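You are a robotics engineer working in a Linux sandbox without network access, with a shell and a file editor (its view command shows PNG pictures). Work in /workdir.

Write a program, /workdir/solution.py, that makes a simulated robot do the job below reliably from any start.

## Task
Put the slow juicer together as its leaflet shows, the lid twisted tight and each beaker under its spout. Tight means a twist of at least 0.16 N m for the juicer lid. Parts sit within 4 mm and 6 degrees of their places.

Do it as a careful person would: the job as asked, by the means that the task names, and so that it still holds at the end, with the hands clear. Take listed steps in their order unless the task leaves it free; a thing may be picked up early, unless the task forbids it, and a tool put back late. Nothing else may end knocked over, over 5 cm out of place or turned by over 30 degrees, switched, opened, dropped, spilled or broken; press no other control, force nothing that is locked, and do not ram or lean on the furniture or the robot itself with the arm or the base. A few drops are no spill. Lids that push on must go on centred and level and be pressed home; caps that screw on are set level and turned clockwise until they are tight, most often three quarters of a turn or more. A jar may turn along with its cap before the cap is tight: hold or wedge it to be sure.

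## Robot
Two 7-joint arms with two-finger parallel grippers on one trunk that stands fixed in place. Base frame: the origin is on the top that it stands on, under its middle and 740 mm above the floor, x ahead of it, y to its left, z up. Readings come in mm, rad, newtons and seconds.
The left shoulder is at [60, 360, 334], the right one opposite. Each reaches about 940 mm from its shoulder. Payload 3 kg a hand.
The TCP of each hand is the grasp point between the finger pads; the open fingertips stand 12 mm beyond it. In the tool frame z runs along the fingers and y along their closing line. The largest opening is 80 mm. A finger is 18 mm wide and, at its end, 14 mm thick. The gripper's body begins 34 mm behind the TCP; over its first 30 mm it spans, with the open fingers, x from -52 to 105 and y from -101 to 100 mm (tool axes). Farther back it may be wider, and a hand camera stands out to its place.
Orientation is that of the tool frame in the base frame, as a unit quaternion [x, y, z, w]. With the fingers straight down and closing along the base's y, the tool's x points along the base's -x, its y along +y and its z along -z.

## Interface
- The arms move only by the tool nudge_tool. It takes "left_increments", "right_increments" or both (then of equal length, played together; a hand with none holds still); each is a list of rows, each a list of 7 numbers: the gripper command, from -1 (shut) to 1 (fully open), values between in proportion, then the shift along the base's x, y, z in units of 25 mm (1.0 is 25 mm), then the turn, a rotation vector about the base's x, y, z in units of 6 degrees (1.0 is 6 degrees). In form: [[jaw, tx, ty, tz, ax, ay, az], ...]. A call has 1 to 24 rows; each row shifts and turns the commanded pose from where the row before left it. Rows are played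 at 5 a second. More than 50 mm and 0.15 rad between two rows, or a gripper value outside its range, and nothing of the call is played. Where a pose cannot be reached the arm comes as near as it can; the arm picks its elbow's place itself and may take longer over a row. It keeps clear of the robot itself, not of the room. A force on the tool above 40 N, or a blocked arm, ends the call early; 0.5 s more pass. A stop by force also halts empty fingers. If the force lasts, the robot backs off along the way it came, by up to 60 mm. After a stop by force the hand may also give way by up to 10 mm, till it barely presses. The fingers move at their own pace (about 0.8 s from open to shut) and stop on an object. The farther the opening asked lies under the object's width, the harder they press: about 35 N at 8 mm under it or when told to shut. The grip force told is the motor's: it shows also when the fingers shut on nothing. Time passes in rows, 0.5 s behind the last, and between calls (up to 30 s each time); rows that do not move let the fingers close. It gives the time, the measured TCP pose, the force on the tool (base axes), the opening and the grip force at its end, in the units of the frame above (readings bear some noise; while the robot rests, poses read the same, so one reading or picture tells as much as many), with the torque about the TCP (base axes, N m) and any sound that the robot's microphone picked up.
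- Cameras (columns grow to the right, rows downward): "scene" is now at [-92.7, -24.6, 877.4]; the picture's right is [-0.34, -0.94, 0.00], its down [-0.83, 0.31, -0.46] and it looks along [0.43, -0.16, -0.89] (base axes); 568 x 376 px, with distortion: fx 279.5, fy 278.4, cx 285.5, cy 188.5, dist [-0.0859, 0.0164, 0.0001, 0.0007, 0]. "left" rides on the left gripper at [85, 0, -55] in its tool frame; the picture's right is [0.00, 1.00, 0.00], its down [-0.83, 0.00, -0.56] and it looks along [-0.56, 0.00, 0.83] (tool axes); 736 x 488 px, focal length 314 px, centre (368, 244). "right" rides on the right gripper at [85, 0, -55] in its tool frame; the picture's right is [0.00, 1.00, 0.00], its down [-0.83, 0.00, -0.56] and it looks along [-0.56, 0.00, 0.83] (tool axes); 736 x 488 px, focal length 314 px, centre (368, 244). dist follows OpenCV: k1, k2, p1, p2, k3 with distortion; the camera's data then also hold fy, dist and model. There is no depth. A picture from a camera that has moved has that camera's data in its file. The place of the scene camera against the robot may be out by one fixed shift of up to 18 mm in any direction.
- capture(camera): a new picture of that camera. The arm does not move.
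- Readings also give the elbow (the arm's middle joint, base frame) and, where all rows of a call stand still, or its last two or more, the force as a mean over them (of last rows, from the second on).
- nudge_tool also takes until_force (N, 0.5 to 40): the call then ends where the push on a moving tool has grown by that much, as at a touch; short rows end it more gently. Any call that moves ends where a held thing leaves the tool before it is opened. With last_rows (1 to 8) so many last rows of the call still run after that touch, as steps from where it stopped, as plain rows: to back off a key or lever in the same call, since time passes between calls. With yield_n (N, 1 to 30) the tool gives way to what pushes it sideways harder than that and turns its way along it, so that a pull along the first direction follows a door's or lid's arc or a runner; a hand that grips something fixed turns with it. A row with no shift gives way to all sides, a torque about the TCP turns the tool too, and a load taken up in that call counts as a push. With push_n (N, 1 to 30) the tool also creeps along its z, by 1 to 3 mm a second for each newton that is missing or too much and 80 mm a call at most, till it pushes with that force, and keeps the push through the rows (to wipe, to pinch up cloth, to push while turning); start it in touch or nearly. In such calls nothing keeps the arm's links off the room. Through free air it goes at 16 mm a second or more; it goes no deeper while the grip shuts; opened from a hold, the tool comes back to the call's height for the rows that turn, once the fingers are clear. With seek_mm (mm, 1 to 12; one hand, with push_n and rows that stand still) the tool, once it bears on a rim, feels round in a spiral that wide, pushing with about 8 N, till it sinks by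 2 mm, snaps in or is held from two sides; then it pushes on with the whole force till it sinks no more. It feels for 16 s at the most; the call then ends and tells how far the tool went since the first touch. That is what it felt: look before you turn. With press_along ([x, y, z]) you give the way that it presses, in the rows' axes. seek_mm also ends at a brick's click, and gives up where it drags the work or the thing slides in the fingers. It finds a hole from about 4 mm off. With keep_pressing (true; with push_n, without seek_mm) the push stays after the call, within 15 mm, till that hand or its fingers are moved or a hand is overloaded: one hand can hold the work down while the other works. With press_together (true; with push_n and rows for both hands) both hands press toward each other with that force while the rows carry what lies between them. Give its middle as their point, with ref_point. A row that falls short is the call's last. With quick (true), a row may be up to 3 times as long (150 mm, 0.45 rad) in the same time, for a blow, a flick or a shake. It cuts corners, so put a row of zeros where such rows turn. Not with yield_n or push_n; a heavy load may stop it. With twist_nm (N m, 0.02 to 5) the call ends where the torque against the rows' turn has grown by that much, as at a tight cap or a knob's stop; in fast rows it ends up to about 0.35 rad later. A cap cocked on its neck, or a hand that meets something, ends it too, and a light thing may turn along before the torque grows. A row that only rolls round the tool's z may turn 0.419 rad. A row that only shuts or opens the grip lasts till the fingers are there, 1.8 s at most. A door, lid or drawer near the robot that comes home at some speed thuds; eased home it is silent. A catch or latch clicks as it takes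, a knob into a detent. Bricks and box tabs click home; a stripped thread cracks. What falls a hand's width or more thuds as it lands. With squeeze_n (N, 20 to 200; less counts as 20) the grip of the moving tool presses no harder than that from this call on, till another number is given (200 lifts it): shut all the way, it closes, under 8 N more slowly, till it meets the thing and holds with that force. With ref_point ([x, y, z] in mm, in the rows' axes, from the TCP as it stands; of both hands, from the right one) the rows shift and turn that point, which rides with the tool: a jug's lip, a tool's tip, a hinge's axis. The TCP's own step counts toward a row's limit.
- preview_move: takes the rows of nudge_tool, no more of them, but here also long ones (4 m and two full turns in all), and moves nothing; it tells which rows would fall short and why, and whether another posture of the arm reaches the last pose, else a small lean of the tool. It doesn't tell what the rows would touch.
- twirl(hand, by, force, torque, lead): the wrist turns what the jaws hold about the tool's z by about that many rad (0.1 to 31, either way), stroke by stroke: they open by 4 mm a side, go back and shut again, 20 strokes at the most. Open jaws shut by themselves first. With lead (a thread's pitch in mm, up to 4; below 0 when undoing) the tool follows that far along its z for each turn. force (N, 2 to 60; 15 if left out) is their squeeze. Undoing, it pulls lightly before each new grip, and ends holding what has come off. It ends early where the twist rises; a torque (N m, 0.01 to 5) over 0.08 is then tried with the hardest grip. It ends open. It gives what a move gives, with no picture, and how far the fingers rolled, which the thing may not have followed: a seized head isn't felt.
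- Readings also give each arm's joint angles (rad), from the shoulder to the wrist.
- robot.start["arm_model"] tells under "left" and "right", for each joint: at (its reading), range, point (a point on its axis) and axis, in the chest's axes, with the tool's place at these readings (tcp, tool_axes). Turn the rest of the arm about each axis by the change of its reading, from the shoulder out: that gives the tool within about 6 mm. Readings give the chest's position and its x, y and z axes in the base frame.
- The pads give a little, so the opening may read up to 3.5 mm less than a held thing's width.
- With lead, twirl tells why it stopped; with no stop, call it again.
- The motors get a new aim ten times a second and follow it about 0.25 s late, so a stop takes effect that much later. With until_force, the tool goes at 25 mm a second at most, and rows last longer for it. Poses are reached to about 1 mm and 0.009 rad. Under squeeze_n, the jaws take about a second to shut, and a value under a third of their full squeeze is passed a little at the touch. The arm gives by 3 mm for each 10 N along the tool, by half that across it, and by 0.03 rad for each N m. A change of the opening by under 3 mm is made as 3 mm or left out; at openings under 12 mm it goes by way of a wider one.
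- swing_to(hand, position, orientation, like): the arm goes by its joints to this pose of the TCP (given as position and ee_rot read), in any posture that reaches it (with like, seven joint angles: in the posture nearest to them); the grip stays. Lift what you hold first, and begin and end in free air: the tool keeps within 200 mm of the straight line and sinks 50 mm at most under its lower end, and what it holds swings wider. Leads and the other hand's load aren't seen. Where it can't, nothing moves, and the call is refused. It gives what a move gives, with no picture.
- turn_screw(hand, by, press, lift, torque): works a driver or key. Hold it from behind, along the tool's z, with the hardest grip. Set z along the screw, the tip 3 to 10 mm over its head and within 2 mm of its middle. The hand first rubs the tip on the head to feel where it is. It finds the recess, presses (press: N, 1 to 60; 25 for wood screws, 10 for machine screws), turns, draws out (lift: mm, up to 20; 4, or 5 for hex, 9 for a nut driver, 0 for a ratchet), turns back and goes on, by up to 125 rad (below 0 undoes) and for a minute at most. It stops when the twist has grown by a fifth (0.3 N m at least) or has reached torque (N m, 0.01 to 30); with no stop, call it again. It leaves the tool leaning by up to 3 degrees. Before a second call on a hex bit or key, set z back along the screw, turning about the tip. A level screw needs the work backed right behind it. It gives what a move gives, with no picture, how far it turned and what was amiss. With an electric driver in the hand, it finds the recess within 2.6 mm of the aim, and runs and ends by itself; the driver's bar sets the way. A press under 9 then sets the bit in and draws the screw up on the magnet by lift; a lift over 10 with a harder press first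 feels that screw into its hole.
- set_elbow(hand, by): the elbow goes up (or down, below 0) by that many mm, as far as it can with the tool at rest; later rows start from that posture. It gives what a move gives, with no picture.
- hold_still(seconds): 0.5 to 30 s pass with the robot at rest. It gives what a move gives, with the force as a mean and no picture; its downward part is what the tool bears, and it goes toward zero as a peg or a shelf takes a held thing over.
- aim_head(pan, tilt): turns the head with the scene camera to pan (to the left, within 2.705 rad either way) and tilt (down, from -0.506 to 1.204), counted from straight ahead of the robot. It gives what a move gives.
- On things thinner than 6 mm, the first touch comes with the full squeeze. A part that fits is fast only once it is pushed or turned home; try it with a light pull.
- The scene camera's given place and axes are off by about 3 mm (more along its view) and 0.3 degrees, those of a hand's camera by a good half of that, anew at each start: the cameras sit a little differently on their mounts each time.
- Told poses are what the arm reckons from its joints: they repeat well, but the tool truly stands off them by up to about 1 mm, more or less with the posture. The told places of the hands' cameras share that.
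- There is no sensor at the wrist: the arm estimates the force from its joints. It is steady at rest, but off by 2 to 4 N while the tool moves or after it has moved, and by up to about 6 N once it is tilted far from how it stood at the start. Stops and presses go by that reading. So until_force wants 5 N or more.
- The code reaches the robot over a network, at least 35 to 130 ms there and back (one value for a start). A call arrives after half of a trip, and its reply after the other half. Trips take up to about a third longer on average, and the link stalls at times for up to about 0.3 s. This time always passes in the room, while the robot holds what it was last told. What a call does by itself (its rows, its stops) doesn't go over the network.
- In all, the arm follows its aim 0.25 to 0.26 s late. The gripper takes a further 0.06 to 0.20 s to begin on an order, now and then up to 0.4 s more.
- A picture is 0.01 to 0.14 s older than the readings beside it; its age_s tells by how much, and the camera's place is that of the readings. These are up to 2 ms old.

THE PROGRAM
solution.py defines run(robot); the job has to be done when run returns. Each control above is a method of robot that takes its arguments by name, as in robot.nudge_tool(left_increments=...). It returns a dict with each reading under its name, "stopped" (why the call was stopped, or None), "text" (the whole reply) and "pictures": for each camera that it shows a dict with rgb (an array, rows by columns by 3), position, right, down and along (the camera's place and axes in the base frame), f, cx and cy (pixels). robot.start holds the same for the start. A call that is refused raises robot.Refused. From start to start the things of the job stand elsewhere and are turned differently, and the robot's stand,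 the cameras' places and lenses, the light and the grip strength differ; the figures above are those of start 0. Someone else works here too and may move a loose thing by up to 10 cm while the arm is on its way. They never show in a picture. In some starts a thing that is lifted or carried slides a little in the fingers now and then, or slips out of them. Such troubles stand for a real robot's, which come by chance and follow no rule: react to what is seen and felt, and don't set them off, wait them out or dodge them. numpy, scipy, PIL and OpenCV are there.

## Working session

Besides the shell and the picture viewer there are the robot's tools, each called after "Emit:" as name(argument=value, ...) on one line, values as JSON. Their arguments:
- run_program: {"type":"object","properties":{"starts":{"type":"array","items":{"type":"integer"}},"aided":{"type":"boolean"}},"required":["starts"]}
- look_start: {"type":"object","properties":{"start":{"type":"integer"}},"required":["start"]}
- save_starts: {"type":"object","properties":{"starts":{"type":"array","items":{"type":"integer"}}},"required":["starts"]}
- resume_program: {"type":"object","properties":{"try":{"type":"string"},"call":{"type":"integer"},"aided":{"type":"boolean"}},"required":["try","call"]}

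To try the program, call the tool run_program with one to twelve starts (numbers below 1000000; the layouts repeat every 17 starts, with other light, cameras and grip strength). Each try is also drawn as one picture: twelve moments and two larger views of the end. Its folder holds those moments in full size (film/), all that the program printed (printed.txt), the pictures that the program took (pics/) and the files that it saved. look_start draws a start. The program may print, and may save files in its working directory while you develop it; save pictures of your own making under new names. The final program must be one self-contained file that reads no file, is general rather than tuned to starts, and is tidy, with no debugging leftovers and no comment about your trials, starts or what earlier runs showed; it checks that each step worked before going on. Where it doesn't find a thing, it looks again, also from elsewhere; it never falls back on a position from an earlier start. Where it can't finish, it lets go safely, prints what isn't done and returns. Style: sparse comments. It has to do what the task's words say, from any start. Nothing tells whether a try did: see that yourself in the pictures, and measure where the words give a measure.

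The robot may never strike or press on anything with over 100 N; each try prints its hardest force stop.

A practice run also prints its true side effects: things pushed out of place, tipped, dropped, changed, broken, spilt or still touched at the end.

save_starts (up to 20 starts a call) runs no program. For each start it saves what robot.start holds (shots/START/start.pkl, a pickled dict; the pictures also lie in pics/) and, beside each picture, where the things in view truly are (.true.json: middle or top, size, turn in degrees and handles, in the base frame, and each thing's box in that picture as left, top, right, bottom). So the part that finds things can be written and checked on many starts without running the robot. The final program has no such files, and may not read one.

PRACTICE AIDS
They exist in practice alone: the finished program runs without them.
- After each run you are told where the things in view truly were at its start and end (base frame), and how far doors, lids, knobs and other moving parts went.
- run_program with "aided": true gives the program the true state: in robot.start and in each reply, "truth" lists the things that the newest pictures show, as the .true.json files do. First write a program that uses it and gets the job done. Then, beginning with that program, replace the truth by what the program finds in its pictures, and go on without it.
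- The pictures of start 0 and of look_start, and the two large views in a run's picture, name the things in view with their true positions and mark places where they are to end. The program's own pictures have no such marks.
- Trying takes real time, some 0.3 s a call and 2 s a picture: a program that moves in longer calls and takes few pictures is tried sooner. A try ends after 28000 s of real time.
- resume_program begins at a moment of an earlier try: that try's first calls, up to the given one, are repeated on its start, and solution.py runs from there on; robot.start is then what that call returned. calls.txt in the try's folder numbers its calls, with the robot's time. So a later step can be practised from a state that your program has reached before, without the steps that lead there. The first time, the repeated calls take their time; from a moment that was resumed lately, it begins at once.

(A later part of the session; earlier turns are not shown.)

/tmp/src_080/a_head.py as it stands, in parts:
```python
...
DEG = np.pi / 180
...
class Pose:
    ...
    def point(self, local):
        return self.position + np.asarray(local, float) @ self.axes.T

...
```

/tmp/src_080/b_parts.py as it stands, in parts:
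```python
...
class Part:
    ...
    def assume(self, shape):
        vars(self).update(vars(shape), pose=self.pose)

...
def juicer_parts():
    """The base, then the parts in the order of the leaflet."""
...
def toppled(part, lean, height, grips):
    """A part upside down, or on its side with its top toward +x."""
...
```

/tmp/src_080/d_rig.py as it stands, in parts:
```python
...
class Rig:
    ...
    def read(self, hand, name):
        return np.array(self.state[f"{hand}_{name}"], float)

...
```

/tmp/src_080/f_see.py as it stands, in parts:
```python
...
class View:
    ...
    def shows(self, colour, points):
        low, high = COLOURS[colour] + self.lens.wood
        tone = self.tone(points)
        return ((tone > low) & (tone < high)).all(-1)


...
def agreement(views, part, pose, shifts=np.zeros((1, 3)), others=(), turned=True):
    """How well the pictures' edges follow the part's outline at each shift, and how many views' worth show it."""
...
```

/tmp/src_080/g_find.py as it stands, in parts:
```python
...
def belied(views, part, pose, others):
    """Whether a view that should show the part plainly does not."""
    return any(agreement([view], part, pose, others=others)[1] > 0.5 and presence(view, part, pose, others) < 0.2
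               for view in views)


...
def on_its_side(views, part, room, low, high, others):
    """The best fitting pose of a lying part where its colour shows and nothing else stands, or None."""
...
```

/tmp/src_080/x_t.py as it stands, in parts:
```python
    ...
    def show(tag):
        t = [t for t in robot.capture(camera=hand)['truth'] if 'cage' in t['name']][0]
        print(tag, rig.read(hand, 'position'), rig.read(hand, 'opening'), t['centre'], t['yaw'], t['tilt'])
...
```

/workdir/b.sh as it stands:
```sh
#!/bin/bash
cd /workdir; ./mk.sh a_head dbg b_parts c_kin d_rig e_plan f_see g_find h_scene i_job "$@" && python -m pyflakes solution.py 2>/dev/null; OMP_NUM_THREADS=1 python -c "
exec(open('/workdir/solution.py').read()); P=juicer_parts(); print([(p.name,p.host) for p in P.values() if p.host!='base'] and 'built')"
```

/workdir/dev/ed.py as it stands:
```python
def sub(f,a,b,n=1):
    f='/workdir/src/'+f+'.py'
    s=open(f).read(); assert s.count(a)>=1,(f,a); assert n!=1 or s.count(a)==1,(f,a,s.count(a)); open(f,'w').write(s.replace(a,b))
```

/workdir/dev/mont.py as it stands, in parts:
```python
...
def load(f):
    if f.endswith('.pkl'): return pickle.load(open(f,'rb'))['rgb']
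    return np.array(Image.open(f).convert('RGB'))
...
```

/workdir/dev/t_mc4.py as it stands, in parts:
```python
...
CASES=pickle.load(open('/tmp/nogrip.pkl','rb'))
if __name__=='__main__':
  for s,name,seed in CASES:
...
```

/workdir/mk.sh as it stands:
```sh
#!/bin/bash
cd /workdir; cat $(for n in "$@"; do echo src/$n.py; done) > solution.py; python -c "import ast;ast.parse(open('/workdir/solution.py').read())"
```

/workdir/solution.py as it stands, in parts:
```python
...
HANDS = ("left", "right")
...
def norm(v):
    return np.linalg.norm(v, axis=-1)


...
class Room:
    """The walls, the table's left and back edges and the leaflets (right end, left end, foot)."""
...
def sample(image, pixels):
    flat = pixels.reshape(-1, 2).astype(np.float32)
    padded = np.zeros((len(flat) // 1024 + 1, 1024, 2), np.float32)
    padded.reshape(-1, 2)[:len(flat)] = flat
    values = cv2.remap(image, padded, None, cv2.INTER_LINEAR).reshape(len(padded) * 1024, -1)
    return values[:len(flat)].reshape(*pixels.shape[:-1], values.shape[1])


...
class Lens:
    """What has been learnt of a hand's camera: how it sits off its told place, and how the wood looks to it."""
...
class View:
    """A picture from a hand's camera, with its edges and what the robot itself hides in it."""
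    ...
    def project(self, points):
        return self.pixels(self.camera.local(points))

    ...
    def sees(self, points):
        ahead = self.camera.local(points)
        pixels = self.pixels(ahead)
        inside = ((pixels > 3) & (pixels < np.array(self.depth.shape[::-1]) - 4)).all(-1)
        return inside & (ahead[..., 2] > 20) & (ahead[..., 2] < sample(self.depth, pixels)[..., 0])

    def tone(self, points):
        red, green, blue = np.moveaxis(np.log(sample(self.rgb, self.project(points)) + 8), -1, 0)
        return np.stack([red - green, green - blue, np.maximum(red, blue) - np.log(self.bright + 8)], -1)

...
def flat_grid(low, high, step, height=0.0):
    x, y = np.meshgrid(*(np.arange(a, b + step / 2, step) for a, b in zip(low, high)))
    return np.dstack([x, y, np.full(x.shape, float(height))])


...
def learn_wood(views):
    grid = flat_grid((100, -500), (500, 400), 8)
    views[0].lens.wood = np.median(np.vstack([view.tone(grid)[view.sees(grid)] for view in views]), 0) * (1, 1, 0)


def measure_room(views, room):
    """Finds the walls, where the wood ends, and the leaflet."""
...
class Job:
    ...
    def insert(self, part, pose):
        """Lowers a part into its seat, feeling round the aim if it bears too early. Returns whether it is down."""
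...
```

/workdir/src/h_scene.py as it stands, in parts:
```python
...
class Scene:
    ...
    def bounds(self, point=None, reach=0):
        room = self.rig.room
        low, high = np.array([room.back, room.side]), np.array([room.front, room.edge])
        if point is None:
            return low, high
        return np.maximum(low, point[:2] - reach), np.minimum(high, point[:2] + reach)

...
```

View /tmp/show.png

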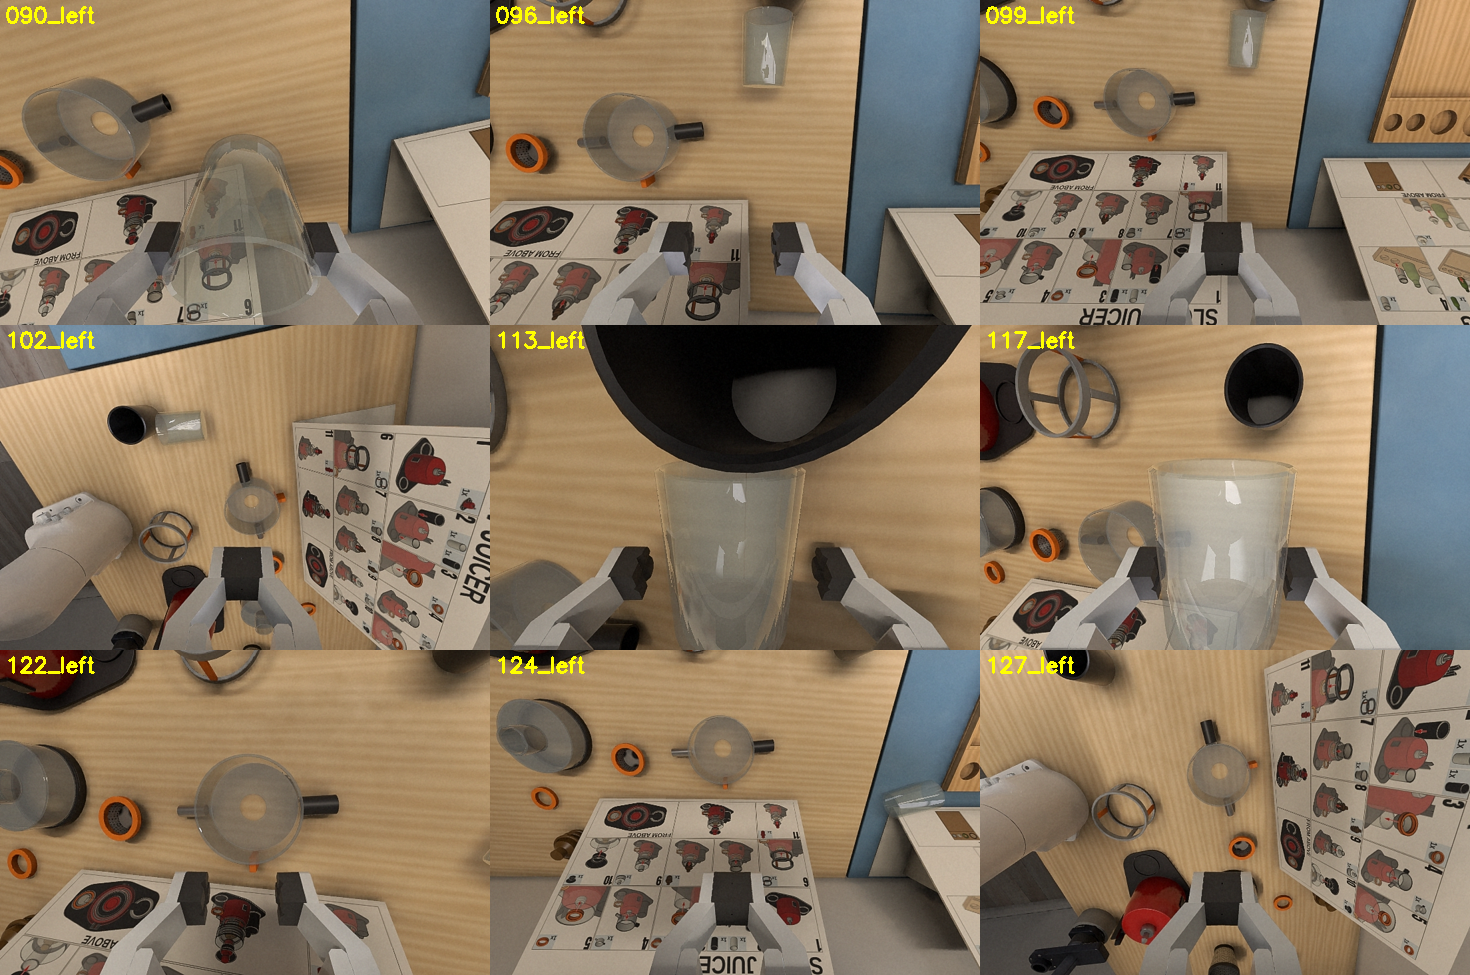

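```bash
cd /workdir && sed -n '/^class Room/,/^def /p' solution.py; sed -n '/^# -* seeing/,/^def agreement/p' solution.py | head -150
```

```text
class Room:
    """The walls, the table's left and back edges and the leaflets (right end, left end, foot)."""
    front: float = 735.0
    side: float = -535.0
    edge: float = 685.0
    back: float = -45.0
    leaflets: tuple = ((-2000.0, 2000.0, 515.0),)

    def gap(self, centres, radii):
        x, y, z = np.moveaxis(centres, -1, 0)
        gap = np.minimum(self.front - x, y - self.side) - 6
        for right, left, foot in self.leaflets:
            face = 0.81 * (foot - x) + 0.586 * z
            gap = np.minimum(gap, np.maximum.reduce([face, right - y, y - left, z - 268]) - 4)
        return (gap - radii).min(-1)

    def has_place(self, points):
        """Where on the table a part's middle can be."""
        spots, none = points[..., None, :] * (1, 1, 0), np.zeros(1)
        return (self.gap(spots, none) > 0) & (post_gap(spots + UP, none, ROBOT_FEET) > 0) & (points[..., 0] > self.back)


def post_gap(centres, radii, posts):
# ---------------------------------------------------------------- seeing

CHANNELS = np.array([[0.6, 0.6, 0.6], [2.0, -2.4, 0.0], [0.0, 1.6, -2.2]], np.float32)
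# Bounds of log(red / green), log(green / blue) and log brightness, taken against the table's wood.
COLOURS = {
    "wood": ((-0.1, -0.075, -1.0), (0.12, 0.2, 9)),
    "red": ((0.45, -9, -9), (9, 0.2, 9)),
    "orange": ((0.25, 0.2, -9), (9, 9, 9)),
    "brown": ((0.04, -0.02, -1.6), (0.3, 0.6, -0.1)),
    "glass": ((-0.25, -0.25, -0.7), (0.0, 0.0, 9)),
    "grey": ((-9, -9, -9), (0.08, -0.06, 9)),
    "black": ((-9, -9, -9), (0.5, 9, -0.6))}


def sample(image, pixels):
    flat = pixels.reshape(-1, 2).astype(np.float32)
    padded = np.zeros((len(flat) // 1024 + 1, 1024, 2), np.float32)
    padded.reshape(-1, 2)[:len(flat)] = flat
    values = cv2.remap(image, padded, None, cv2.INTER_LINEAR).reshape(len(padded) * 1024, -1)
    return values[:len(flat)].reshape(*pixels.shape[:-1], values.shape[1])


def blur(image, sigma):
    return cv2.GaussianBlur(image, (0, 0), sigma)


def edge_fields(rgb, noise=None):
    """The structure tensor, the edges as doubled-angle vectors of length up to 1, and the noise level."""
    mixed = cv2.transform(rgb, CHANNELS)
    mixed[..., 1:] = blur(mixed[..., 1:], 0.8)
    dx, dy = cv2.Sobel(mixed, -1, 1, 0), cv2.Sobel(mixed, -1, 0, 1)
    xx, yy, xy = (np.einsum("ijk,ijk->ij", a, b) for a, b in ((dx, dx), (dy, dy), (dx, dy)))
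    noise = noise or 2 * np.median(xx + yy) + 1
    level = np.maximum(1.3 * (blur(xx + yy, 2.0) + noise), xx + yy)
    return np.dstack([xx, yy, xy]), np.dstack([xx - yy, 2 * xy]) / level[..., None], noise


@dataclass
class Lens:
    """What has been learnt of a hand's camera: how it sits off its told place, and how the wood looks to it."""
    error: np.ndarray = field(default_factory=lambda: np.zeros(6))
    doubt: np.ndarray = field(default_factory=lambda: np.array([1.5, 1.5, 2.5, 0.003, 0.003, 0.003]))
    wood: np.ndarray = field(default_factory=lambda: np.zeros(3))


class View:
    """A picture from a hand's camera, with its edges and what the robot itself hides in it."""

    def __init__(self, picture, lens, opening, spheres):
        self.lens = lens
        self.told = Pose(np.array(picture["position"], float),
                         np.array([picture["right"], picture["down"], picture["along"]], float).T)
        self.focal, self.centre = picture["f"], np.array([picture["cx"], picture["cy"]], float)
        self.rgb = blur(picture["rgb"].astype(np.float32), 0.8)
        self.bright = np.percentile(self.rgb[::4, ::4].max(2), 75)
        self.tensor, self.edges, self.noise = edge_fields(self.rgb)
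        self.depth = np.full(self.rgb.shape[:2], 3000, np.float32)
        self.cover(opening, spheres)

    @property
    def camera(self):
        return Pose(self.told.point(self.lens.error[:3]), self.told.axes @ turn_of(self.lens.error[3:]))

    def pixels(self, ahead):
        return ahead[..., :2] / np.maximum(ahead[..., 2:], 1) * self.focal + self.centre

    def project(self, points):
        return self.pixels(self.camera.local(points))

    def cover(self, opening, spheres):
        centres = self.camera.local(spheres[:, :3])
        around = np.array([(np.cos(a), np.sin(a), 0) for a in np.arange(12) * np.pi / 6])
        for i in np.argsort(-centres[:, 2]):
            if centres[i, 2] > spheres[i, 3]:
                facing = Rotation.align_vectors([centres[i]], [UP])[0].as_matrix()
                self.fill(centres[i] + spheres[i, 3] * around @ facing.T, centres[i, 2])
        for side in (1, -1):
            for piece in FINGER:
                corners = [(x, side * (opening / 2 + y), z) for y, z in piece for x in (-11, 11)]
                self.fill(CAMERA.local(np.array(corners)), 0)

    def fill(self, ahead, depth):
        corners = np.clip(self.pixels(ahead), -3000, 3000).astype(np.int32)
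        cv2.fillConvexPoly(self.depth, cv2.convexHull(corners), float(depth))

    def sees(self, points):
        ahead = self.camera.local(points)
        pixels = self.pixels(ahead)
        inside = ((pixels > 3) & (pixels < np.array(self.depth.shape[::-1]) - 4)).all(-1)
        return inside & (ahead[..., 2] > 20) & (ahead[..., 2] < sample(self.depth, pixels)[..., 0])

    def tone(self, points):
        red, green, blue = np.moveaxis(np.log(sample(self.rgb, self.project(points)) + 8), -1, 0)
        return np.stack([red - green, green - blue, np.maximum(red, blue) - np.log(self.bright + 8)], -1)

    def shows(self, colour, points):
        low, high = COLOURS[colour] + self.lens.wood
        tone = self.tone(points)
        return ((tone > low) & (tone < high)).all(-1)


def hidden(part, points, eye):
    """Which points the part's opaque bodies hide from the eye, all in the part's frame."""
    covered = np.zeros(len(points), bool)
    for body in part.bodies:
        if body.opaque:
            section = np.array(body.section, float)
            (r0, z0), (r1, z1) = section[:-1].T, section[1:].T
            rise = np.where(z1 == z0, 1e-3, z1 - z0)
            p = (points - body.origin) @ body.axes
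            ray = (eye - points) @ body.axes
            ray /= norm(ray)[:, None]
            radius, growth = r0 + (r1 - r0) / rise * (p[:, 2:] - z0), (r1 - r0) / rise * ray[:, 2:]
            a = (ray[:, :2] ** 2).sum(1)[:, None] - growth ** 2
            b = (p[:, :2] * ray[:, :2]).sum(1)[:, None] - radius * growth
            c = (p[:, :2] ** 2).sum(1)[:, None] - radius ** 2
            with np.errstate(invalid="ignore", divide="ignore"):
                reach = (-b + np.array([1, -1])[:, None, None] * np.sqrt(b * b - a * c)) / a
                share = (p[:, 2:] + reach * ray[:, 2:] - z0) / rise
                covered |= ((reach > 0.8) & (share >= 0) & (share <= 1)).any((0, 2))
    return covered


def stroke(start, end, spacing):
    """Points along a straight edge, each with its direction."""
    start, way = np.asarray(start, float), np.subtract(end, start)
    count = max(1, int(norm(way) / spacing))
    points = start + (np.arange(count)[:, None] + 0.5) / count * way
    return np.hstack([points, np.tile(way / norm(way), (count, 1))])


def circle(radius, height, spacing):
    angle = np.linspace(0, 2 * np.pi, max(12, int(2 * np.pi * radius / spacing)), endpoint=False)
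    cos, sin, zero = np.cos(angle), np.sin(angle), np.zeros_like(angle)
    return np.column_stack([radius * cos, radius * sin, zero + height, -sin, cos, zero])


def outline(part, eye, spacing, turned=True):
    """The edges that a part shows to the eye, in its frame; without turned, only those that no turn changes."""
    edges = [stroke(*line, spacing) for line in part.lines if turned]
    for body in part.bodies:
        if not turned and not body.centred:
            continue
        x, y, z = (eye - body.origin) @ body.axes
        found = [circle(r, h, spacing) for r, h in set(body.section) if r > 0]
        for (r0, z0), (r1, z1) in zip(body.section, body.section[1:]):
            grazing = (r0 + (r1 - r0) / (z1 - z0) * (z - z0)) / (np.hypot(x, y) + 1e-6) if abs(z1 - z0) > 4 else 1
            for angle in np.arctan2(y, x) + np.array([1, -1]) * np.arccos(grazing) if abs(grazing) < 1 else ():
                cos, sin = np.cos(angle), np.sin(angle)
                found.append(stroke((r0 * cos, r0 * sin, z0), (r1 * cos, r1 * sin, z1), spacing))
```

```bash
cd /workdir && sed -n '/^# -* finding/,/^# -* keeping/p' solution.py; sed -n '/^def agreement/,/^def fit/p' solution.py | head -70
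```

```text
# ---------------------------------------------------------------- finding

LEAFLET = Part("leaflet", (), ((0, 0, 210, 265),), None, period=2 * np.pi,
               lines=(((-95, -210, 2), (-95, 210, 2)), ((95, -210, 264), (95, 210, 264)),
                      ((-95, -210, 2), (95, -210, 264)), ((-95, 210, 2), (95, 210, 264))))
TABLE_WIDTH = 1220.0


def learn_wood(views):
    grid = flat_grid((100, -500), (500, 400), 8)
    views[0].lens.wood = np.median(np.vstack([view.tone(grid)[view.sees(grid)] for view in views]), 0) * (1, 1, 0)


def measure_room(views, room):
    """Finds the walls, where the wood ends, and the leaflet."""
    grid = flat_grid((100, -1000), (900, 800), 4)
    x, y = grid[0, :, 0], grid[:, 0, 1]
    wood = np.any([view.shows("wood", grid) & view.sees(grid) for view in views], 0)
    across = ndimage.uniform_filter1d(wood[:, x < 500].mean(1), int(TABLE_WIDTH / 4), mode="constant")
    room.side = y[across.argmax()] - TABLE_WIDTH / 2
    room.edge = room.side + TABLE_WIDTH
    on_table = (y > room.side) & (y < room.edge)
    room.front = x[np.cumsum(wood[on_table].mean(0) - 0.3).argmax()]
    bare = ndimage.uniform_filter1d(wood[:, (x > room.front - 170) & (x < room.front - 60)].mean(1) + ~on_table, 105)
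    spot = np.array([room.front - 115, y[bare.argmin()], 0])
    pose, _ = max((best_shift(views, LEAFLET, Pose(spot, rot(2, yaw * DEG)), 24) for yaw in range(-3, 4)),
                  key=lambda found: found[1])
    right, left = pose.point(LEAFLET.lines[0])
    room.leaflets = [(right[1] - 6, left[1] + 6, min(right[0], left[0])), (room.edge, 3000.0, room.front - 215)]


def merit(views, part, pose, others=()):
    """Near 1 where a part stands plainly at that pose, under 0.25 where it doesn't."""
    colour, radius, height = part.patch
    tint = colouring(views, colour, pose.point(circle(radius, height, 3)[:, :3]))
    return agreement(views, part, pose, others=others, turned=False)[0][0] * (0.4 + tint)


def presence(view, part, pose, others):
    """How well the edges of one view follow the part's outline, 0 if little of it shows."""
    score, share = agreement([view], part, pose, others=others)
    return score[0] * (share + 0.1) / max(share, 0.15)


def belied(views, part, pose, others):
    """Whether a view that should show the part plainly does not."""
    return any(agreement([view], part, pose, others=others)[1] > 0.5 and presence(view, part, pose, others) < 0.2
               for view in views)


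def overlaps(part, pose, other, other_pose):
    return norm((pose.position - other_pose.position)[:2]) < 0.8 * (part.posts[0][2] + other.posts[0][2])


def on_its_side(views, part, room, low, high, others):
    """The best fitting pose of a lying part where its colour shows and nothing else stands, or None."""
    def tint(points):
        seen = [visible(view, points, others) for view in views]
        return sum(view.shows(part.patch[0], points) & mask for view, mask in zip(views, seen)) / (sum(seen) + 0.3)

    def vacant(points):
        posts = [post for other in others for post in other.standing_posts()]
        return (post_gap(points[..., None, :] * (1, 1, 0), np.zeros(1), posts) > 2) & room.has_place(points)

    def plausible(pose):
        axis = (pose @ part.lying).point(np.outer(np.linspace(0.1, 0.9, 12), part.height * UP))
        ring = (pose @ part.lying).point(circle(*part.patch[1:], 5)[:, :3])
        return (max(tint(axis).mean(), tint(ring).mean()) > 0.4
                and agreement(views, part, pose, others=others)[1] > 0.45 * len(views)
                and vacant(pose.point([(x, y, 0) for x, y, *_ in part.posts])).all())

    grid = flat_grid(low, high, 5, part.height / 2)
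    coloured = tint(grid.reshape(-1, 3)).reshape(grid.shape[:2])
    score = blur(coloured, 3) - blur(coloured, 9)
    peaks = (score == ndimage.maximum_filter(score, 9)) & (score > 0.1) & vacant(grid)
    poses = []
    for spot in grid[peaks][np.argsort(-score[peaks])[:6]] * (1, 1, 0):
        pose, _ = max((best_shift(views, part, upright(spot, yaw * DEG), 0.65 * part.radius, others)
                       for yaw in range(0, 360, 8)), key=lambda found: found[1])
        poses += [fit(views, [part], [pose @ upright((0, 0, 0), yaw)], others=others)[0] for yaw in (0, np.pi)]
    return max(filter(plausible, poses), default=None,
               key=lambda pose: agreement(views, part, pose, others=others)[0][0])


def identify(views, parts, room, low, high, standing, others=()):
    """Poses on the table for those of the parts that show between low and high, beside what is known to stand."""
    offers = []
    for part in parts:
        for spot in likely_spots(views, part, room, low, high, 7):
            pose, _ = best_shift(views, part, Pose(spot), 7.5, others, turned=False)
            offers.append((merit(views, part, pose, others), part, pose))
    found, taken = {}, [(part, part.pose) for part in standing]
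    for score, part, pose in sorted(offers, key=lambda offer: -offer[0] * offer[1].posts[0][2] ** 0.3):
        if score > 0.3 and part not in found and not any(overlaps(part, pose, *other) for other in taken):
            found[part] = best_turn(views, part, pose, others)
            taken.append((part, pose))
    return found


# ---------------------------------------------------------------- keeping track of the things
def agreement(views, part, pose, shifts=np.zeros((1, 3)), others=(), turned=True):
    """How well the pictures' edges follow the part's outline at each shift, and how many views' worth show it."""
    total, weight = np.zeros(len(shifts)), 0.0
    for view in views:
        if view.sees(pose.point(circle(part.radius, part.height / 2, 20)[:, :3])).any():
            points, normals, share = shown_edges(view, part, pose, others, part.radius / 8, turned)
            if share > 0.15:
                field_ = sample(view.edges, view.project(points + shifts[:, None]))
                total += share * (field_ * doubled(normals)).sum(-1).mean(-1)
                weight += share
    return total / (weight + 0.1), weight


def colouring(views, colour, points):
    """The share of the points (along the last axis) that show the colour."""
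    seen = [view.sees(points) for view in views]
    hits = sum((view.shows(colour, points) & mask).sum(-1) for view, mask in zip(views, seen))
    return hits / (sum(mask.sum(-1) for mask in seen) + 1)


def flat_grid(low, high, step, height=0.0):
    x, y = np.meshgrid(*(np.arange(a, b + step / 2, step) for a, b in zip(low, high)))
    return np.dstack([x, y, np.full(x.shape, float(height))])


def likely_spots(views, part, room, low, high, count, step=2.5):
    """Places on the table where a ring of the part's size and colour shows."""
    colour, radius, height = part.patch
    grid = flat_grid(np.subtract(low, 70), np.add(high, 70), step, height)
    around = flat_grid((-70, -70), (70, 70), step)[..., :2]

    def ring(*radii):
        weights = np.max([np.clip(1 - np.abs(norm(around) - r) / step, 0, 1) for r in radii], 0)
        return weights / weights.sum()

    def gather(image, kernel):
        return cv2.filter2D(image.astype(np.float32), -1, kernel)

    rim = ring(*(r for body in part.bodies if body.centred for r, h in body.section if r and abs(h - height) < 4))
    across = rim[..., None] * doubled(around / (norm(around)[..., None] + 1e-9))
    seen, edges, tint = 0, 0, 0
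    for view in views:
        mask = view.sees(grid)
        seen += mask
        edges += edge_fields(sample(view.rgb, view.project(grid)), view.noise)[1] * mask[..., None]
        tint += view.shows(colour, grid) & mask
    score = (sum(gather(edges[..., i], across[..., i]) for i in (0, 1)) / (gather(seen, rim) + 0.3)
             * (0.2 + gather(tint, ring(radius)) / (gather(seen, ring(radius)) + 0.3)))
    inside = ((grid[..., :2] > low) & (grid[..., :2] < high)).all(-1) & room.has_place(grid)
    peaks = (score == ndimage.maximum_filter(score, 9)) & inside
    return grid[peaks][np.argsort(-score[peaks])[:count]] * (1, 1, 0)


def best_shift(views, part, pose, reach, others=(), turned=True):
    """Slides a pose level to where the outline fits best."""
    nearest = min(norm(view.told.position - pose.position) for view in views)
    shifts = flat_grid((-reach, -reach), (reach, reach), max(nearest / 300, reach / 20)).reshape(-1, 3)
    score, _ = agreement(views, part, pose, shifts, others, turned)
    return Pose(pose.position + shifts[score.argmax()], pose.axes), score.max()


def best_near(views, part, pose, shifts, turns, pivot, others=(), bias=1.0):
    """The best fitting of the poses shifted and turned about a pivot; a small change is the likelier."""
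    found = []
    for turn in turns:
        turned = Pose(pivot + turn_of(turn) @ (pose.position - pivot), turn_of(turn) @ pose.axes)
        score = agreement(views, part, turned, shifts, others)[0] - bias * (0.006 * norm(shifts) + 0.4 * norm(turn))
        found.append((score.max(), Pose(turned.position + shifts[score.argmax()], turned.axes)))
    return max(found, key=lambda pair: pair[0])[1]
```

```bash
cd /workdir && cat > dev/t_blue.py <<'EOF'
import sys, json, glob, os; sys.path.insert(0,'/workdir')
import numpy as np, cv2
from PIL import Image
from solution import *
RUN='/workdir/runs/080_start73/pics/'
lenses={h:Lens() for h in HANDS}
def view(name, opening=0):
    j=json.load(open(RUN+name+'.json')); j=j.get('camera',j)
    pic=dict(j); pic['rgb']=np.array(Image.open(RUN+name+'.png').convert('RGB'))
    return View(pic,lenses[name.split('_')[1]],opening,np.zeros((0,4)))
names=[os.path.basename(f)[:-4] for f in sorted(glob.glob(RUN+'*.png')) if not os.path.basename(f).startswith('000')]
sv={h:[view(n,80) for n in names[:10] if h in n] for h in HANDS}
for h in HANDS: learn_wood(sv[h])
room=Room(); measure_room(sv['left']+sv['right'],room)
P=np.array([519,742,29.])
if __name__=='__main__':
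    print(room, lenses['left'].wood)
    good=[]
    for n in names[33:]:
        j=json.load(open(RUN+n+'.json')); j=j.get('camera',j)
        if norm(np.array(j['position'])-P)<560:
            v=view(n)
            if v.sees(P[None])[0]: good.append((n,v))
    print([n for n,_ in good])
    ims=[]
    for n,v in good[:6]:
        g=flat_grid((380,620),(660,900),1,0)
        im=sample(v.rgb,v.project(g)).astype(np.uint8)[::-1,::-1].transpose(1,0,2).copy()
        cv2.putText(im,n,(5,18),0,.6,(255,255,0),1); ims.append(im)
        ax=P+np.outer(np.linspace(-25,25,6),[np.cos(.42),np.sin(.42),0])
        print(n,'beaker',np.round(np.median(v.tone(P+np.random.default_rng(0).uniform(-14,14,(60,3))*(1,1,0)),0)-v.lens.wood,2),'blue',np.round(v.tone(np.array([[400,740,0.]]))[0]-v.lens.wood,2),'leaf',np.round(v.tone(np.array([[560,860,45.]]))[0]-v.lens.wood,2))
    while len(ims)%3: ims.append(ims[0]*0)
    Image.fromarray(np.vstack([np.hstack(ims[i:i+3]) for i in range(0,len(ims),3)])).save('/tmp/show.png')
EOF
OMP_NUM_THREADS=1 python dev/t_blue.py
```

```text
Room(front=np.float64(744.0), side=np.float64(-546.0), edge=np.float64(674.0), back=-45.0, leaflets=[(np.float64(99.66665638297536), np.float64(531.6666563829754), np.float64(528.7999876595704)), (np.float64(674.0), 3000.0, np.float64(529.0))]) [ 0.19807673  0.30910206 -0.        ]
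['399_left', '406_left', '551_left', '554_left', '569_left', '573_left', '683_left', '689_left', '731_left', '737_left']
399_left beaker [-0.21 -0.28 -0.25] blue [-0.39 -0.42 -0.21] leaf [-0.09 -0.18 -0.02]
406_left beaker [-0.21 -0.26 -0.33] blue [-0.37 -0.42 -0.2 ] leaf [-0.12 -0.19  0.05]
551_left beaker [-0.2  -0.27 -0.26] blue [-0.38 -0.44 -0.3 ] leaf [-0.14 -0.26 -1.19]
554_left beaker [-0.2  -0.29 -0.2 ] blue [-0.4  -0.43 -0.24] leaf [-0.2  -0.31 -3.15]
569_left beaker [-0.19 -0.27 -0.25] blue [-0.4  -0.43 -0.33] leaf [-0.14 -0.24 -1.18]
573_left beaker [-0.2  -0.28 -0.18] blue [-0.4  -0.42 -0.25] leaf [-0.2  -0.31 -3.22]
```

View /tmp/show.png

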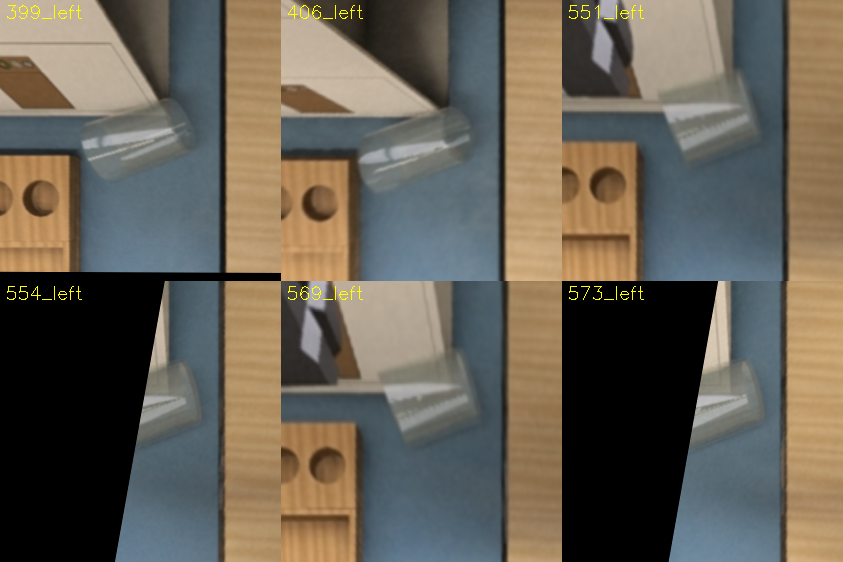

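```bash
cd /workdir && cat > dev/t_nb.py <<'EOF'
import sys, json, glob, os; sys.path.insert(0,'/workdir')
import numpy as np, cv2
from PIL import Image
from solution import *
ims=[]
for s in (69,70,71,72,74,75,77,78):
    RUN=f'/workdir/runs/080_start{s}/pics/'
    lenses={h:Lens() for h in HANDS}
    def view(name):
        j=json.load(open(RUN+name+'.json')); j=j.get('camera',j)
        pic=dict(j); pic['rgb']=np.array(Image.open(RUN+name+'.png').convert('RGB'))
        return View(pic,lenses[name.split('_')[1]],80,np.zeros((0,4)))
    names=[os.path.basename(f)[:-4] for f in sorted(glob.glob(RUN+'*.png')) if not os.path.basename(f).startswith('000')]
    sv={h:[view(n) for n in names[:10] if h in n] for h in HANDS}
    for h in HANDS: learn_wood(sv[h])
    room=Room(); measure_room(sv['left']+sv['right'],room)
    g=flat_grid((room.front-700,room.edge-60),(room.front-100,room.edge+260),2,0)
    v=max(sv['left'],key=lambda v:v.sees(g).mean())
    im=sample(v.rgb,v.project(g)).astype(np.uint8)[::-1,::-1].transpose(1,0,2).copy()
    for dy in (0,55,135): im[::4,(260-dy)//2]=(255,0,0)
    im[(205-100)//2,::4]=(255,0,0)
    cv2.putText(im,f'{s} {room.front:.0f} {room.edge:.0f}',(5,290),0,.5,(255,255,0),1); ims.append(im)
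Image.fromarray(np.hstack(ims)).save('/tmp/show.png')
EOF
OMP_NUM_THREADS=1 python dev/t_nb.py
```

```text
(no output)
```

View /tmp/show.png

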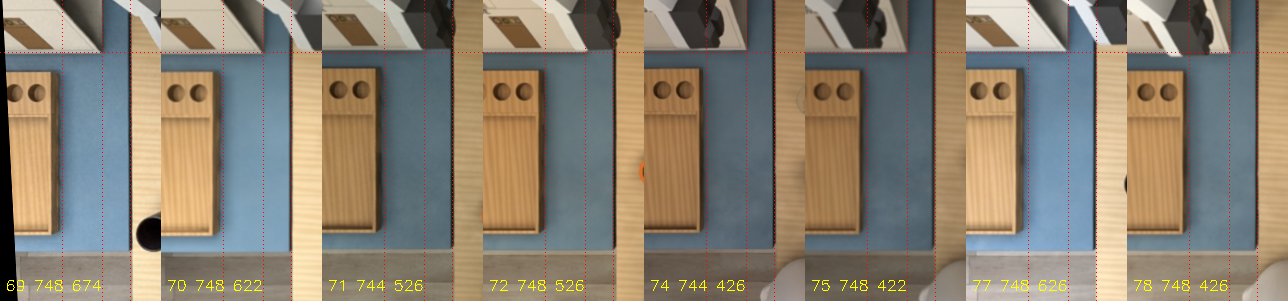

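```bash
cd /workdir && grep -n "room.edge\|\.bounds(" src/* | cut -c1-170; python - <<'EOF'
exec(open('/workdir/dev/ed.py').read())
sub('c_kin', '''        gap = np.minimum(self.front - x, y - self.side) - 6
''', '''        gap = np.minimum.reduce([self.front - x, y - self.side, np.maximum(self.edge + STRIP - y, z - TRAY_HEIGHT)]) - 6
''')
sub('c_kin', '''@dataclass
class Room:''', '''# Beyond the table's left edge, a bare strip of the blue table next to it leads up to a tray.
STRIP, TRAY_HEIGHT = 140.0, 35.0


@dataclass
class Room:''')
sub('f_see', '''    "grey": ((-9''', '''    "glass on blue": ((-0.3, -0.35, -0.7), (-0.1, -0.2, 9)),
    "grey": ((-9''')
sub('g_find', '''(room.edge, 3000.0, room.front - 215)]''', '''(room.edge + 50, 3000.0, room.front - 208)]''')
sub('g_find', '''        return sum(view.shows(part.patch[0], points) & mask for view, mask in zip(views, seen)) / (sum(seen) + 0.3)
''', '''        on_blue = (part.patch[0] == "glass") & (points[..., 1] > room.edge - 30)
        hits = [view.shows(part.patch[0], points) | on_blue & view.shows("glass on blue", points) for view in views]
        return sum(hit & mask for hit, mask in zip(hits, seen)) / (sum(seen) + 0.3)
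''')
sub('h_scene', '''np.minimum(high, point[:2] + reach)''', '''np.minimum(high + (0, STRIP), point[:2] + reach)''')
EOF
./final.sh; cat > dev/t_blue2.py <<'EOF'
import sys; sys.path.insert(0,'/workdir/dev')
from t_blue import *
parts=juicer_parts(); j=parts['juice']; shape=toppled(j,*j.fallen[0]); j.assume(shape)
for group in (['399_left','406_left'],['551_left','554_left'],['569_left','573_left'],['124_left','127_left'],['683_left','689_left'],['731_left','737_left'],['399_left'],['569_left']):
    vs=[view(n) for n in group]
    pose=on_its_side(vs,j,room,np.array([260,500]),np.array([room.front,room.edge+STRIP]),[])
    if pose:
        (sc,),sh=agreement(vs,j,pose)
        print(group,pose.position.round(1),round(pose.yaw/DEG),round(sc,2),round(sh,2),'offer',round(sc*min(sh/1.2,1),2),'belied',belied(vs,j,pose,[]))
    else: print(group,None)
EOF
OMP_NUM_THREADS=1 python dev/t_blue2.py
```

```text
src/e_plan.py:159:    spots = flat_grid((180, rig.room.side + 120), (rig.room.front - 120, rig.room.edge - 80), 30, 10).reshape(-1, 1, 3)
src/g_find.py:23:    room.edge = room.side + TABLE_WIDTH
src/g_find.py:24:    on_table = (y > room.side) & (y < room.edge)
src/g_find.py:31:    room.leaflets = [(right[1] - 6, left[1] + 6, min(right[0], left[0])), (room.edge, 3000.0, room.front - 215)]
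src/h_scene.py:84:        low, high = np.array([room.back, room.side]), np.array([room.front, room.edge])
src/h_scene.py:104:        found = identify(views, self.parts.values(), rig.room, *self.bounds(), [])
src/h_scene.py:177:            moved = self.search([view], part, *self.bounds(part.pose.position, reach))
src/h_scene.py:211:            pose = None if part.lying and not part.grips else self.search(views, part, *self.bounds(point, 300))
src/h_scene.py:226:        low, high = self.bounds()
2166 lines
['399_left', '406_left'] [227.8 511.3  -0. ] 88 0.33 1.0 offer 0.28 belied False
['551_left', '554_left'] [268.1 635.8  -0. ] 87 0.3 2.0 offer 0.3 belied False
['569_left', '573_left'] [520.2 742.7  -0. ] 111 0.38 1.19 offer 0.38 belied False
['124_left', '127_left'] [518.2 742.4   0. ] 111 0.27 1.0 offer 0.23 belied False
['683_left', '689_left'] [228.6 511.3  -0. ] 88 0.36 1.0 offer 0.3 belied False
['731_left', '737_left'] [520.8 742.8   0. ] 110 0.24 2.0 offer 0.24 belied False
['399_left'] [519.3 742.7   0. ] 109 0.27 1.0 offer 0.23 belied False
['569_left'] [521.  742.4  -0. ] 112 0.41 0.64 offer 0.22 belied False
```

```bash
cd /workdir && ./b.sh
```

```text
built
```

Emit:
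resume_program(try="080_start73", call=106, aided=true)

```text
start 73: the program ran to its end; ended at 3291 s after 2689 calls; force stops 0; side effects: none; picture: runs/081_start73/film.png
truly, at the start (base frame, mm): juicer base middle [209.0, 66.0, 67.0], turned 92.0 degrees; juice beaker middle [445.0, 549.0, 38.0], turned 173.0 degrees; foam strainer middle [443.0, 188.0, 12.0], turned 83.0 degrees; pulp beaker middle [256.0, 574.0, 40.0], turned 10.0 degrees; shaft seal middle [527.0, -16.0, 5.0], turned 169.0 degrees; wiper cage middle [220.0, 322.0, 29.0], turned -96.0 degrees; pusher middle [518.0, -246.0, 41.0], turned -9.0 degrees; sieve cone middle [334.0, -194.0, 35.0], turned -108.0 degrees; auger middle [625.0, 29.0, 37.0], turned 108.0 degrees; juicing bowl middle [432.0, 367.0, 25.0], turned -86.0 degrees; hopper middle [356.0, -384.0, 18.0], turned -98.0 degrees; juicer lid middle [402.0, 54.0, 46.0], turned -170.0 degrees; juicer leaflet middle [624.0, 312.0, 133.0], turned -90.0 degrees
truly, at the end (base frame, mm): juicer base middle [209.0, 66.0, 67.0], turned 92.0 degrees; juice beaker middle [205.0, 168.0, 45.0], turned -90.0 degrees; foam strainer middle [205.0, 168.0, 79.0], turned -50.0 degrees; pulp beaker middle [212.0, -36.0, 47.0], turned -123.0 degrees; shaft seal middle [469.0, 90.0, 9.0], turned 14.0 degrees; wiper cage middle [465.0, 85.0, 33.0], turned 11.0 degrees; pusher middle [514.0, -317.0, 23.0], turned 9.0 degrees; sieve cone middle [469.0, 89.0, 39.0], turned 80.0 degrees; auger middle [471.0, 91.0, 50.0], turned 159.0 degrees; juicing bowl middle [466.0, 76.0, 25.0], turned -170.0 degrees; hopper middle [377.0, -10.0, 18.0], turned -163.0 degrees; juicer lid middle [464.0, 84.0, 86.0], turned -158.0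 degrees
bowl: the left arm stopped in row 3 (left hand): the held thing left the tool; the commanded pose is now the measured one
bowl: it slipped out of the fingers
cage: it has been moved
hopper: it does not sit right
hopper: there is no place to put it down
hopper: there is no place to put it down
hopper: there is no place to put it down
hopper: there is no place to put it down
hopper: there is no place to put it down
hopper: there is no place to put it down
hopper: there is no place to put it down
hopper: there is no place to put it down
hopper: there is no place to put it down
hopper: the hand was stopped on its way down
stopped: the base is nowhere to be seen
not in place: hopper, pusher
```

```bash
cd /workdir && grep -n "PLACE\|TROUBLE\|PLAN\|SLIP\|STOP" runs/081_start73/debug.txt | cut -c1-170 | head -50; awk '/PLAN bowl/{f=1} f{print} /PLAN cage/{exit}' runs/081_start73/debug.txt | cut -c1-170 | head -90
```

```text
26:PLAN drag juice left [477.9 727.1  69.1] [42.4 15.1  0. ] 0.77 0.0
36:PLAN juice left 1 -0.08 1.05 [-11.6  -4.4 140. ] [ 600. -126.    0.] 587.0
46:PLAN juice right 0 -24.85 2.69 [  6.4 -21.7 140. ] [ 180. -276.    0.] 668.8
54:PLAN juice left 0 -30.0 1.71 [  0.   0. 140.] [ 480. -126.    0.] 719.4
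63:PLAN juice right 0 0.0 0.61 [  0.   0. 140.] None 769.4
76:PLACE juice [-0.  -0.2  0. ] 0.0 0.0 off ('truly', array([0.1, 0.4, 0. ]), 178.0)
77:PLAN pulp left 0 -15.0 1.3 [  0.   0. 140.] None 821.4
90:PLACE pulp [0.  0.3 0. ] 0.0 0.0 off ('truly', array([-0. ,  0.6,  0. ]), 145.0)
91:PLAN strainer right 0 0.0 1.09 [  0.   0. 140.] None 893.4
104:PLACE strainer [-0.9 -0.4  0. ] 0.0 0.0 off ('truly', array([0.1, 0.4, 0. ]), -142.0)
105:PLAN bowl left 0 0.0 0.52 [  0.   0. 140.] None 954.1
111:STOP nudge_tool {} [[-1.0, 0.06269682468764964, -0.3928496990907183, 0.03622904471294722, 0.0074751122173888, 0.001725034145317633, -0.6242714230280176]] stopped in r
112:TROUBLE bowl the left arm stopped in row 3 (left hand): the held thing left the tool; the commanded pose is now the measured one
113:SLIP bowl 0.0 27.9 [418.2 339.2 141.5] ('truly', array([ 263.2, -216.8,  -94. ]), 166.0)
114:TROUBLE bowl it slipped out of the fingers
117:PLAN bowl left 0 0.0 0.47 [  0.   0. 140.] None 986.2
130:PLACE bowl [-0.3 -0.6 -0. ] 0.0 -0.28 off ('truly', array([0.3, 0.3, 0. ]), 0.0)
131:PLAN seal right 0 0.0 1.26 [  0.   0. 140.] None 1046.1
144:PLACE seal [-0.3  0.3 -0. ] 0.0 0.0 off ('truly', array([0. , 0. , 0.5]), -161.0)
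145:PLAN cage right 0 -15.0 1.73 [  0.   0. 140.] None 1087.7
149:TROUBLE cage it has been moved
150:PLAN cage right 0 0.0 1.51 [  0.   0. 140.] None 1101.8
163:PLACE cage [-0.1 -0.2 -0. ] 0.0 -0.22 off ('truly', array([0., 0., 0.]), -180.0)
164:PLAN sieve left 0 0.0 1.0 [  0.   0. 140.] None 1148.9
177:PLACE sieve [ 0.6  1.2 -0. ] 0.0 0.0 off ('truly', array([1.1, 2. , 0. ]), -108.0)
178:PLAN auger right 0 0.0 3.16 [  0.   0. 140.] None 1211.5
195:PLACE auger [-0.3 -0.1  0. ] 0.0 0.0 off ('truly', array([0., 0., 0.]), 1.0)
196:PLAN lid left 0 0.0 0.62 [  0.   0. 140.] None 1274.8
223:PLACE lid [-0.9 -0.2 -0. ] 0.0 0.0 tight ('truly', array([-1.,  0.,  0.]), 9.0)
224:PLAN hopper left 0 15.0 1.44 [  0.   0. 140.] None 1343.4
241:PLACE hopper [ 2.4 -0.8 -0. ] 0.0 0.0 tight ('truly', array([ 2. , -0.1,  0. ]), 30.0)
242:TROUBLE hopper it does not sit right
243:PLAN hopper right 0 0.0 0.5 [ 0.  0. 70.] [390.  -6.   0.] 1425.8
267:TROUBLE hopper there is no place to put it down
285:TROUBLE hopper there is no place to put it down
303:TROUBLE hopper there is no place to put it down
322:TROUBLE hopper there is no place to put it down
340:TROUBLE hopper there is no place to put it down
358:TROUBLE hopper there is no place to put it down
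376:TROUBLE hopper there is no place to put it down
394:TROUBLE hopper there is no place to put it down
413:TROUBLE hopper there is no place to put it down
424:PLAN hopper left 0 0.0 0.92 [  0.   0. 140.] None 2286.0
431:TROUBLE hopper the hand was stopped on its way down
435:PLAN hopper left 0 0.0 0.92 [  0.   0. 140.] None 2314.5
PLAN bowl left 0 0.0 0.52 [  0.   0. 140.] None 954.1
  83 spot bowl err [-0.3  0.3  0. ] yaw -0.19 0.61
  84 spot bowl err [-0.1  1.   0. ] yaw -0.45 0.53
  85 stands bowl err [-0.3  0.3  0. ] yaw -0.45 0.42
closed across 3.2 3.6 21.7
  86 hold bowl err [ 0.5  0.4 -0.4] yaw 0.15 0.38 [ 0.3  0.2 -0.7]
STOP nudge_tool {} [[-1.0, 0.06269682468764964, -0.3928496990907183, 0.03622904471294722, 0.0074751122173888, 0.001725034145317633, -0.6242714230280176]] stopped in row 3
TROUBLE bowl the left arm stopped in row 3 (left hand): the held thing left the tool; the commanded pose is now the measured one
SLIP bowl 0.0 27.9 [418.2 339.2 141.5] ('truly', array([ 263.2, -216.8,  -94. ]), 166.0)
TROUBLE bowl it slipped out of the fingers
offer bowl None [415.6 336.1  -0. ] -101.2 0.5
  89 found bowl err [ 0.2  0.6 -0. ] yaw -0.2 False
PLAN bowl left 0 0.0 0.47 [  0.   0. 140.] None 986.2
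  90 spot bowl err [ 0.5  0.8 -0. ] yaw -0.49 0.59
  91 spot bowl err [ 0.4  1.3 -0. ] yaw -0.83 0.53
  92 stands bowl err [ 0.3  1.2 -0. ] yaw -0.83 0.42
closed across 3.2 3.6 21.8
  93 hold bowl err [ 0.5  0.7 -0.6] yaw -0.26 0.37 [-0.5  0.9 -1.1]
  94 hold bowl err [-0.2 -0.  -0.5] yaw 0.25 0.41 [0.1 0.9 0.2]
  94 stays base err [-0.2  0.6  0. ] yaw 0.2 0.68 0.46 True
  95 hold bowl err [ 0.4  0.2 -0.8] yaw 0.34 0.43 [ 0.1 -0.4  0.2]
  95 stays base err [0.  0.5 0. ] yaw 0.15 0.66 0.51 True
lowered bowl [ 0.1 -0.3 -0.5] [-2.2 -0.1  2.2]
  96 stays base err [0.2 0.5 0. ] yaw 0.14 0.58 0.35 True
  96 seated bowl err [ 1.1 -0.1  0. ] yaw -0.14 0.55
PLACE bowl [-0.3 -0.6 -0. ] 0.0 -0.28 off ('truly', array([0.3, 0.3, 0. ]), 0.0)
PLAN seal right 0 0.0 1.26 [  0.   0. 140.] None 1046.1
  97 spot seal err [-0.3  0.4 -0.5] 0.97
  98 spot seal err [-0.3  0.2 -0.5] 0.91
  99 stands seal err [-0.6 -0.1 -0.5] 0.83
closed soft 49.4 40.1 3.4
  100 hold seal err [-0.5  0.6 -0.5] 0.58 [-0.1  0.2 -0.4]
  101 hold seal err [-1.  -0.1  0.2] 0.63 [-0.7  0.7 -0.1]
  101 stays base err [-0.1  0.4  0. ] yaw 0.13 0.54 0.71 True
  102 hold seal err [-1.2  0.5 -0. ] 0.65 [ 0.   0.1 -0.1]
  102 stays base err [-0.3  0.4  0. ] yaw 0.07 0.6 0.43 True
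lowered seal [-0.5  0.  -0.5] [-0.6  0.3  2.4]
  103 stays base err [-0.4  0.3  0. ] yaw 0.06 0.57 0.24 True
  103 seated seal err [-0.8 -0.  -0.5] 0.78
PLACE seal [-0.3  0.3 -0. ] 0.0 0.0 off ('truly', array([0. , 0. , 0.5]), -161.0)
PLAN cage right 0 -15.0 1.73 [  0.   0. 140.] None 1087.7
```

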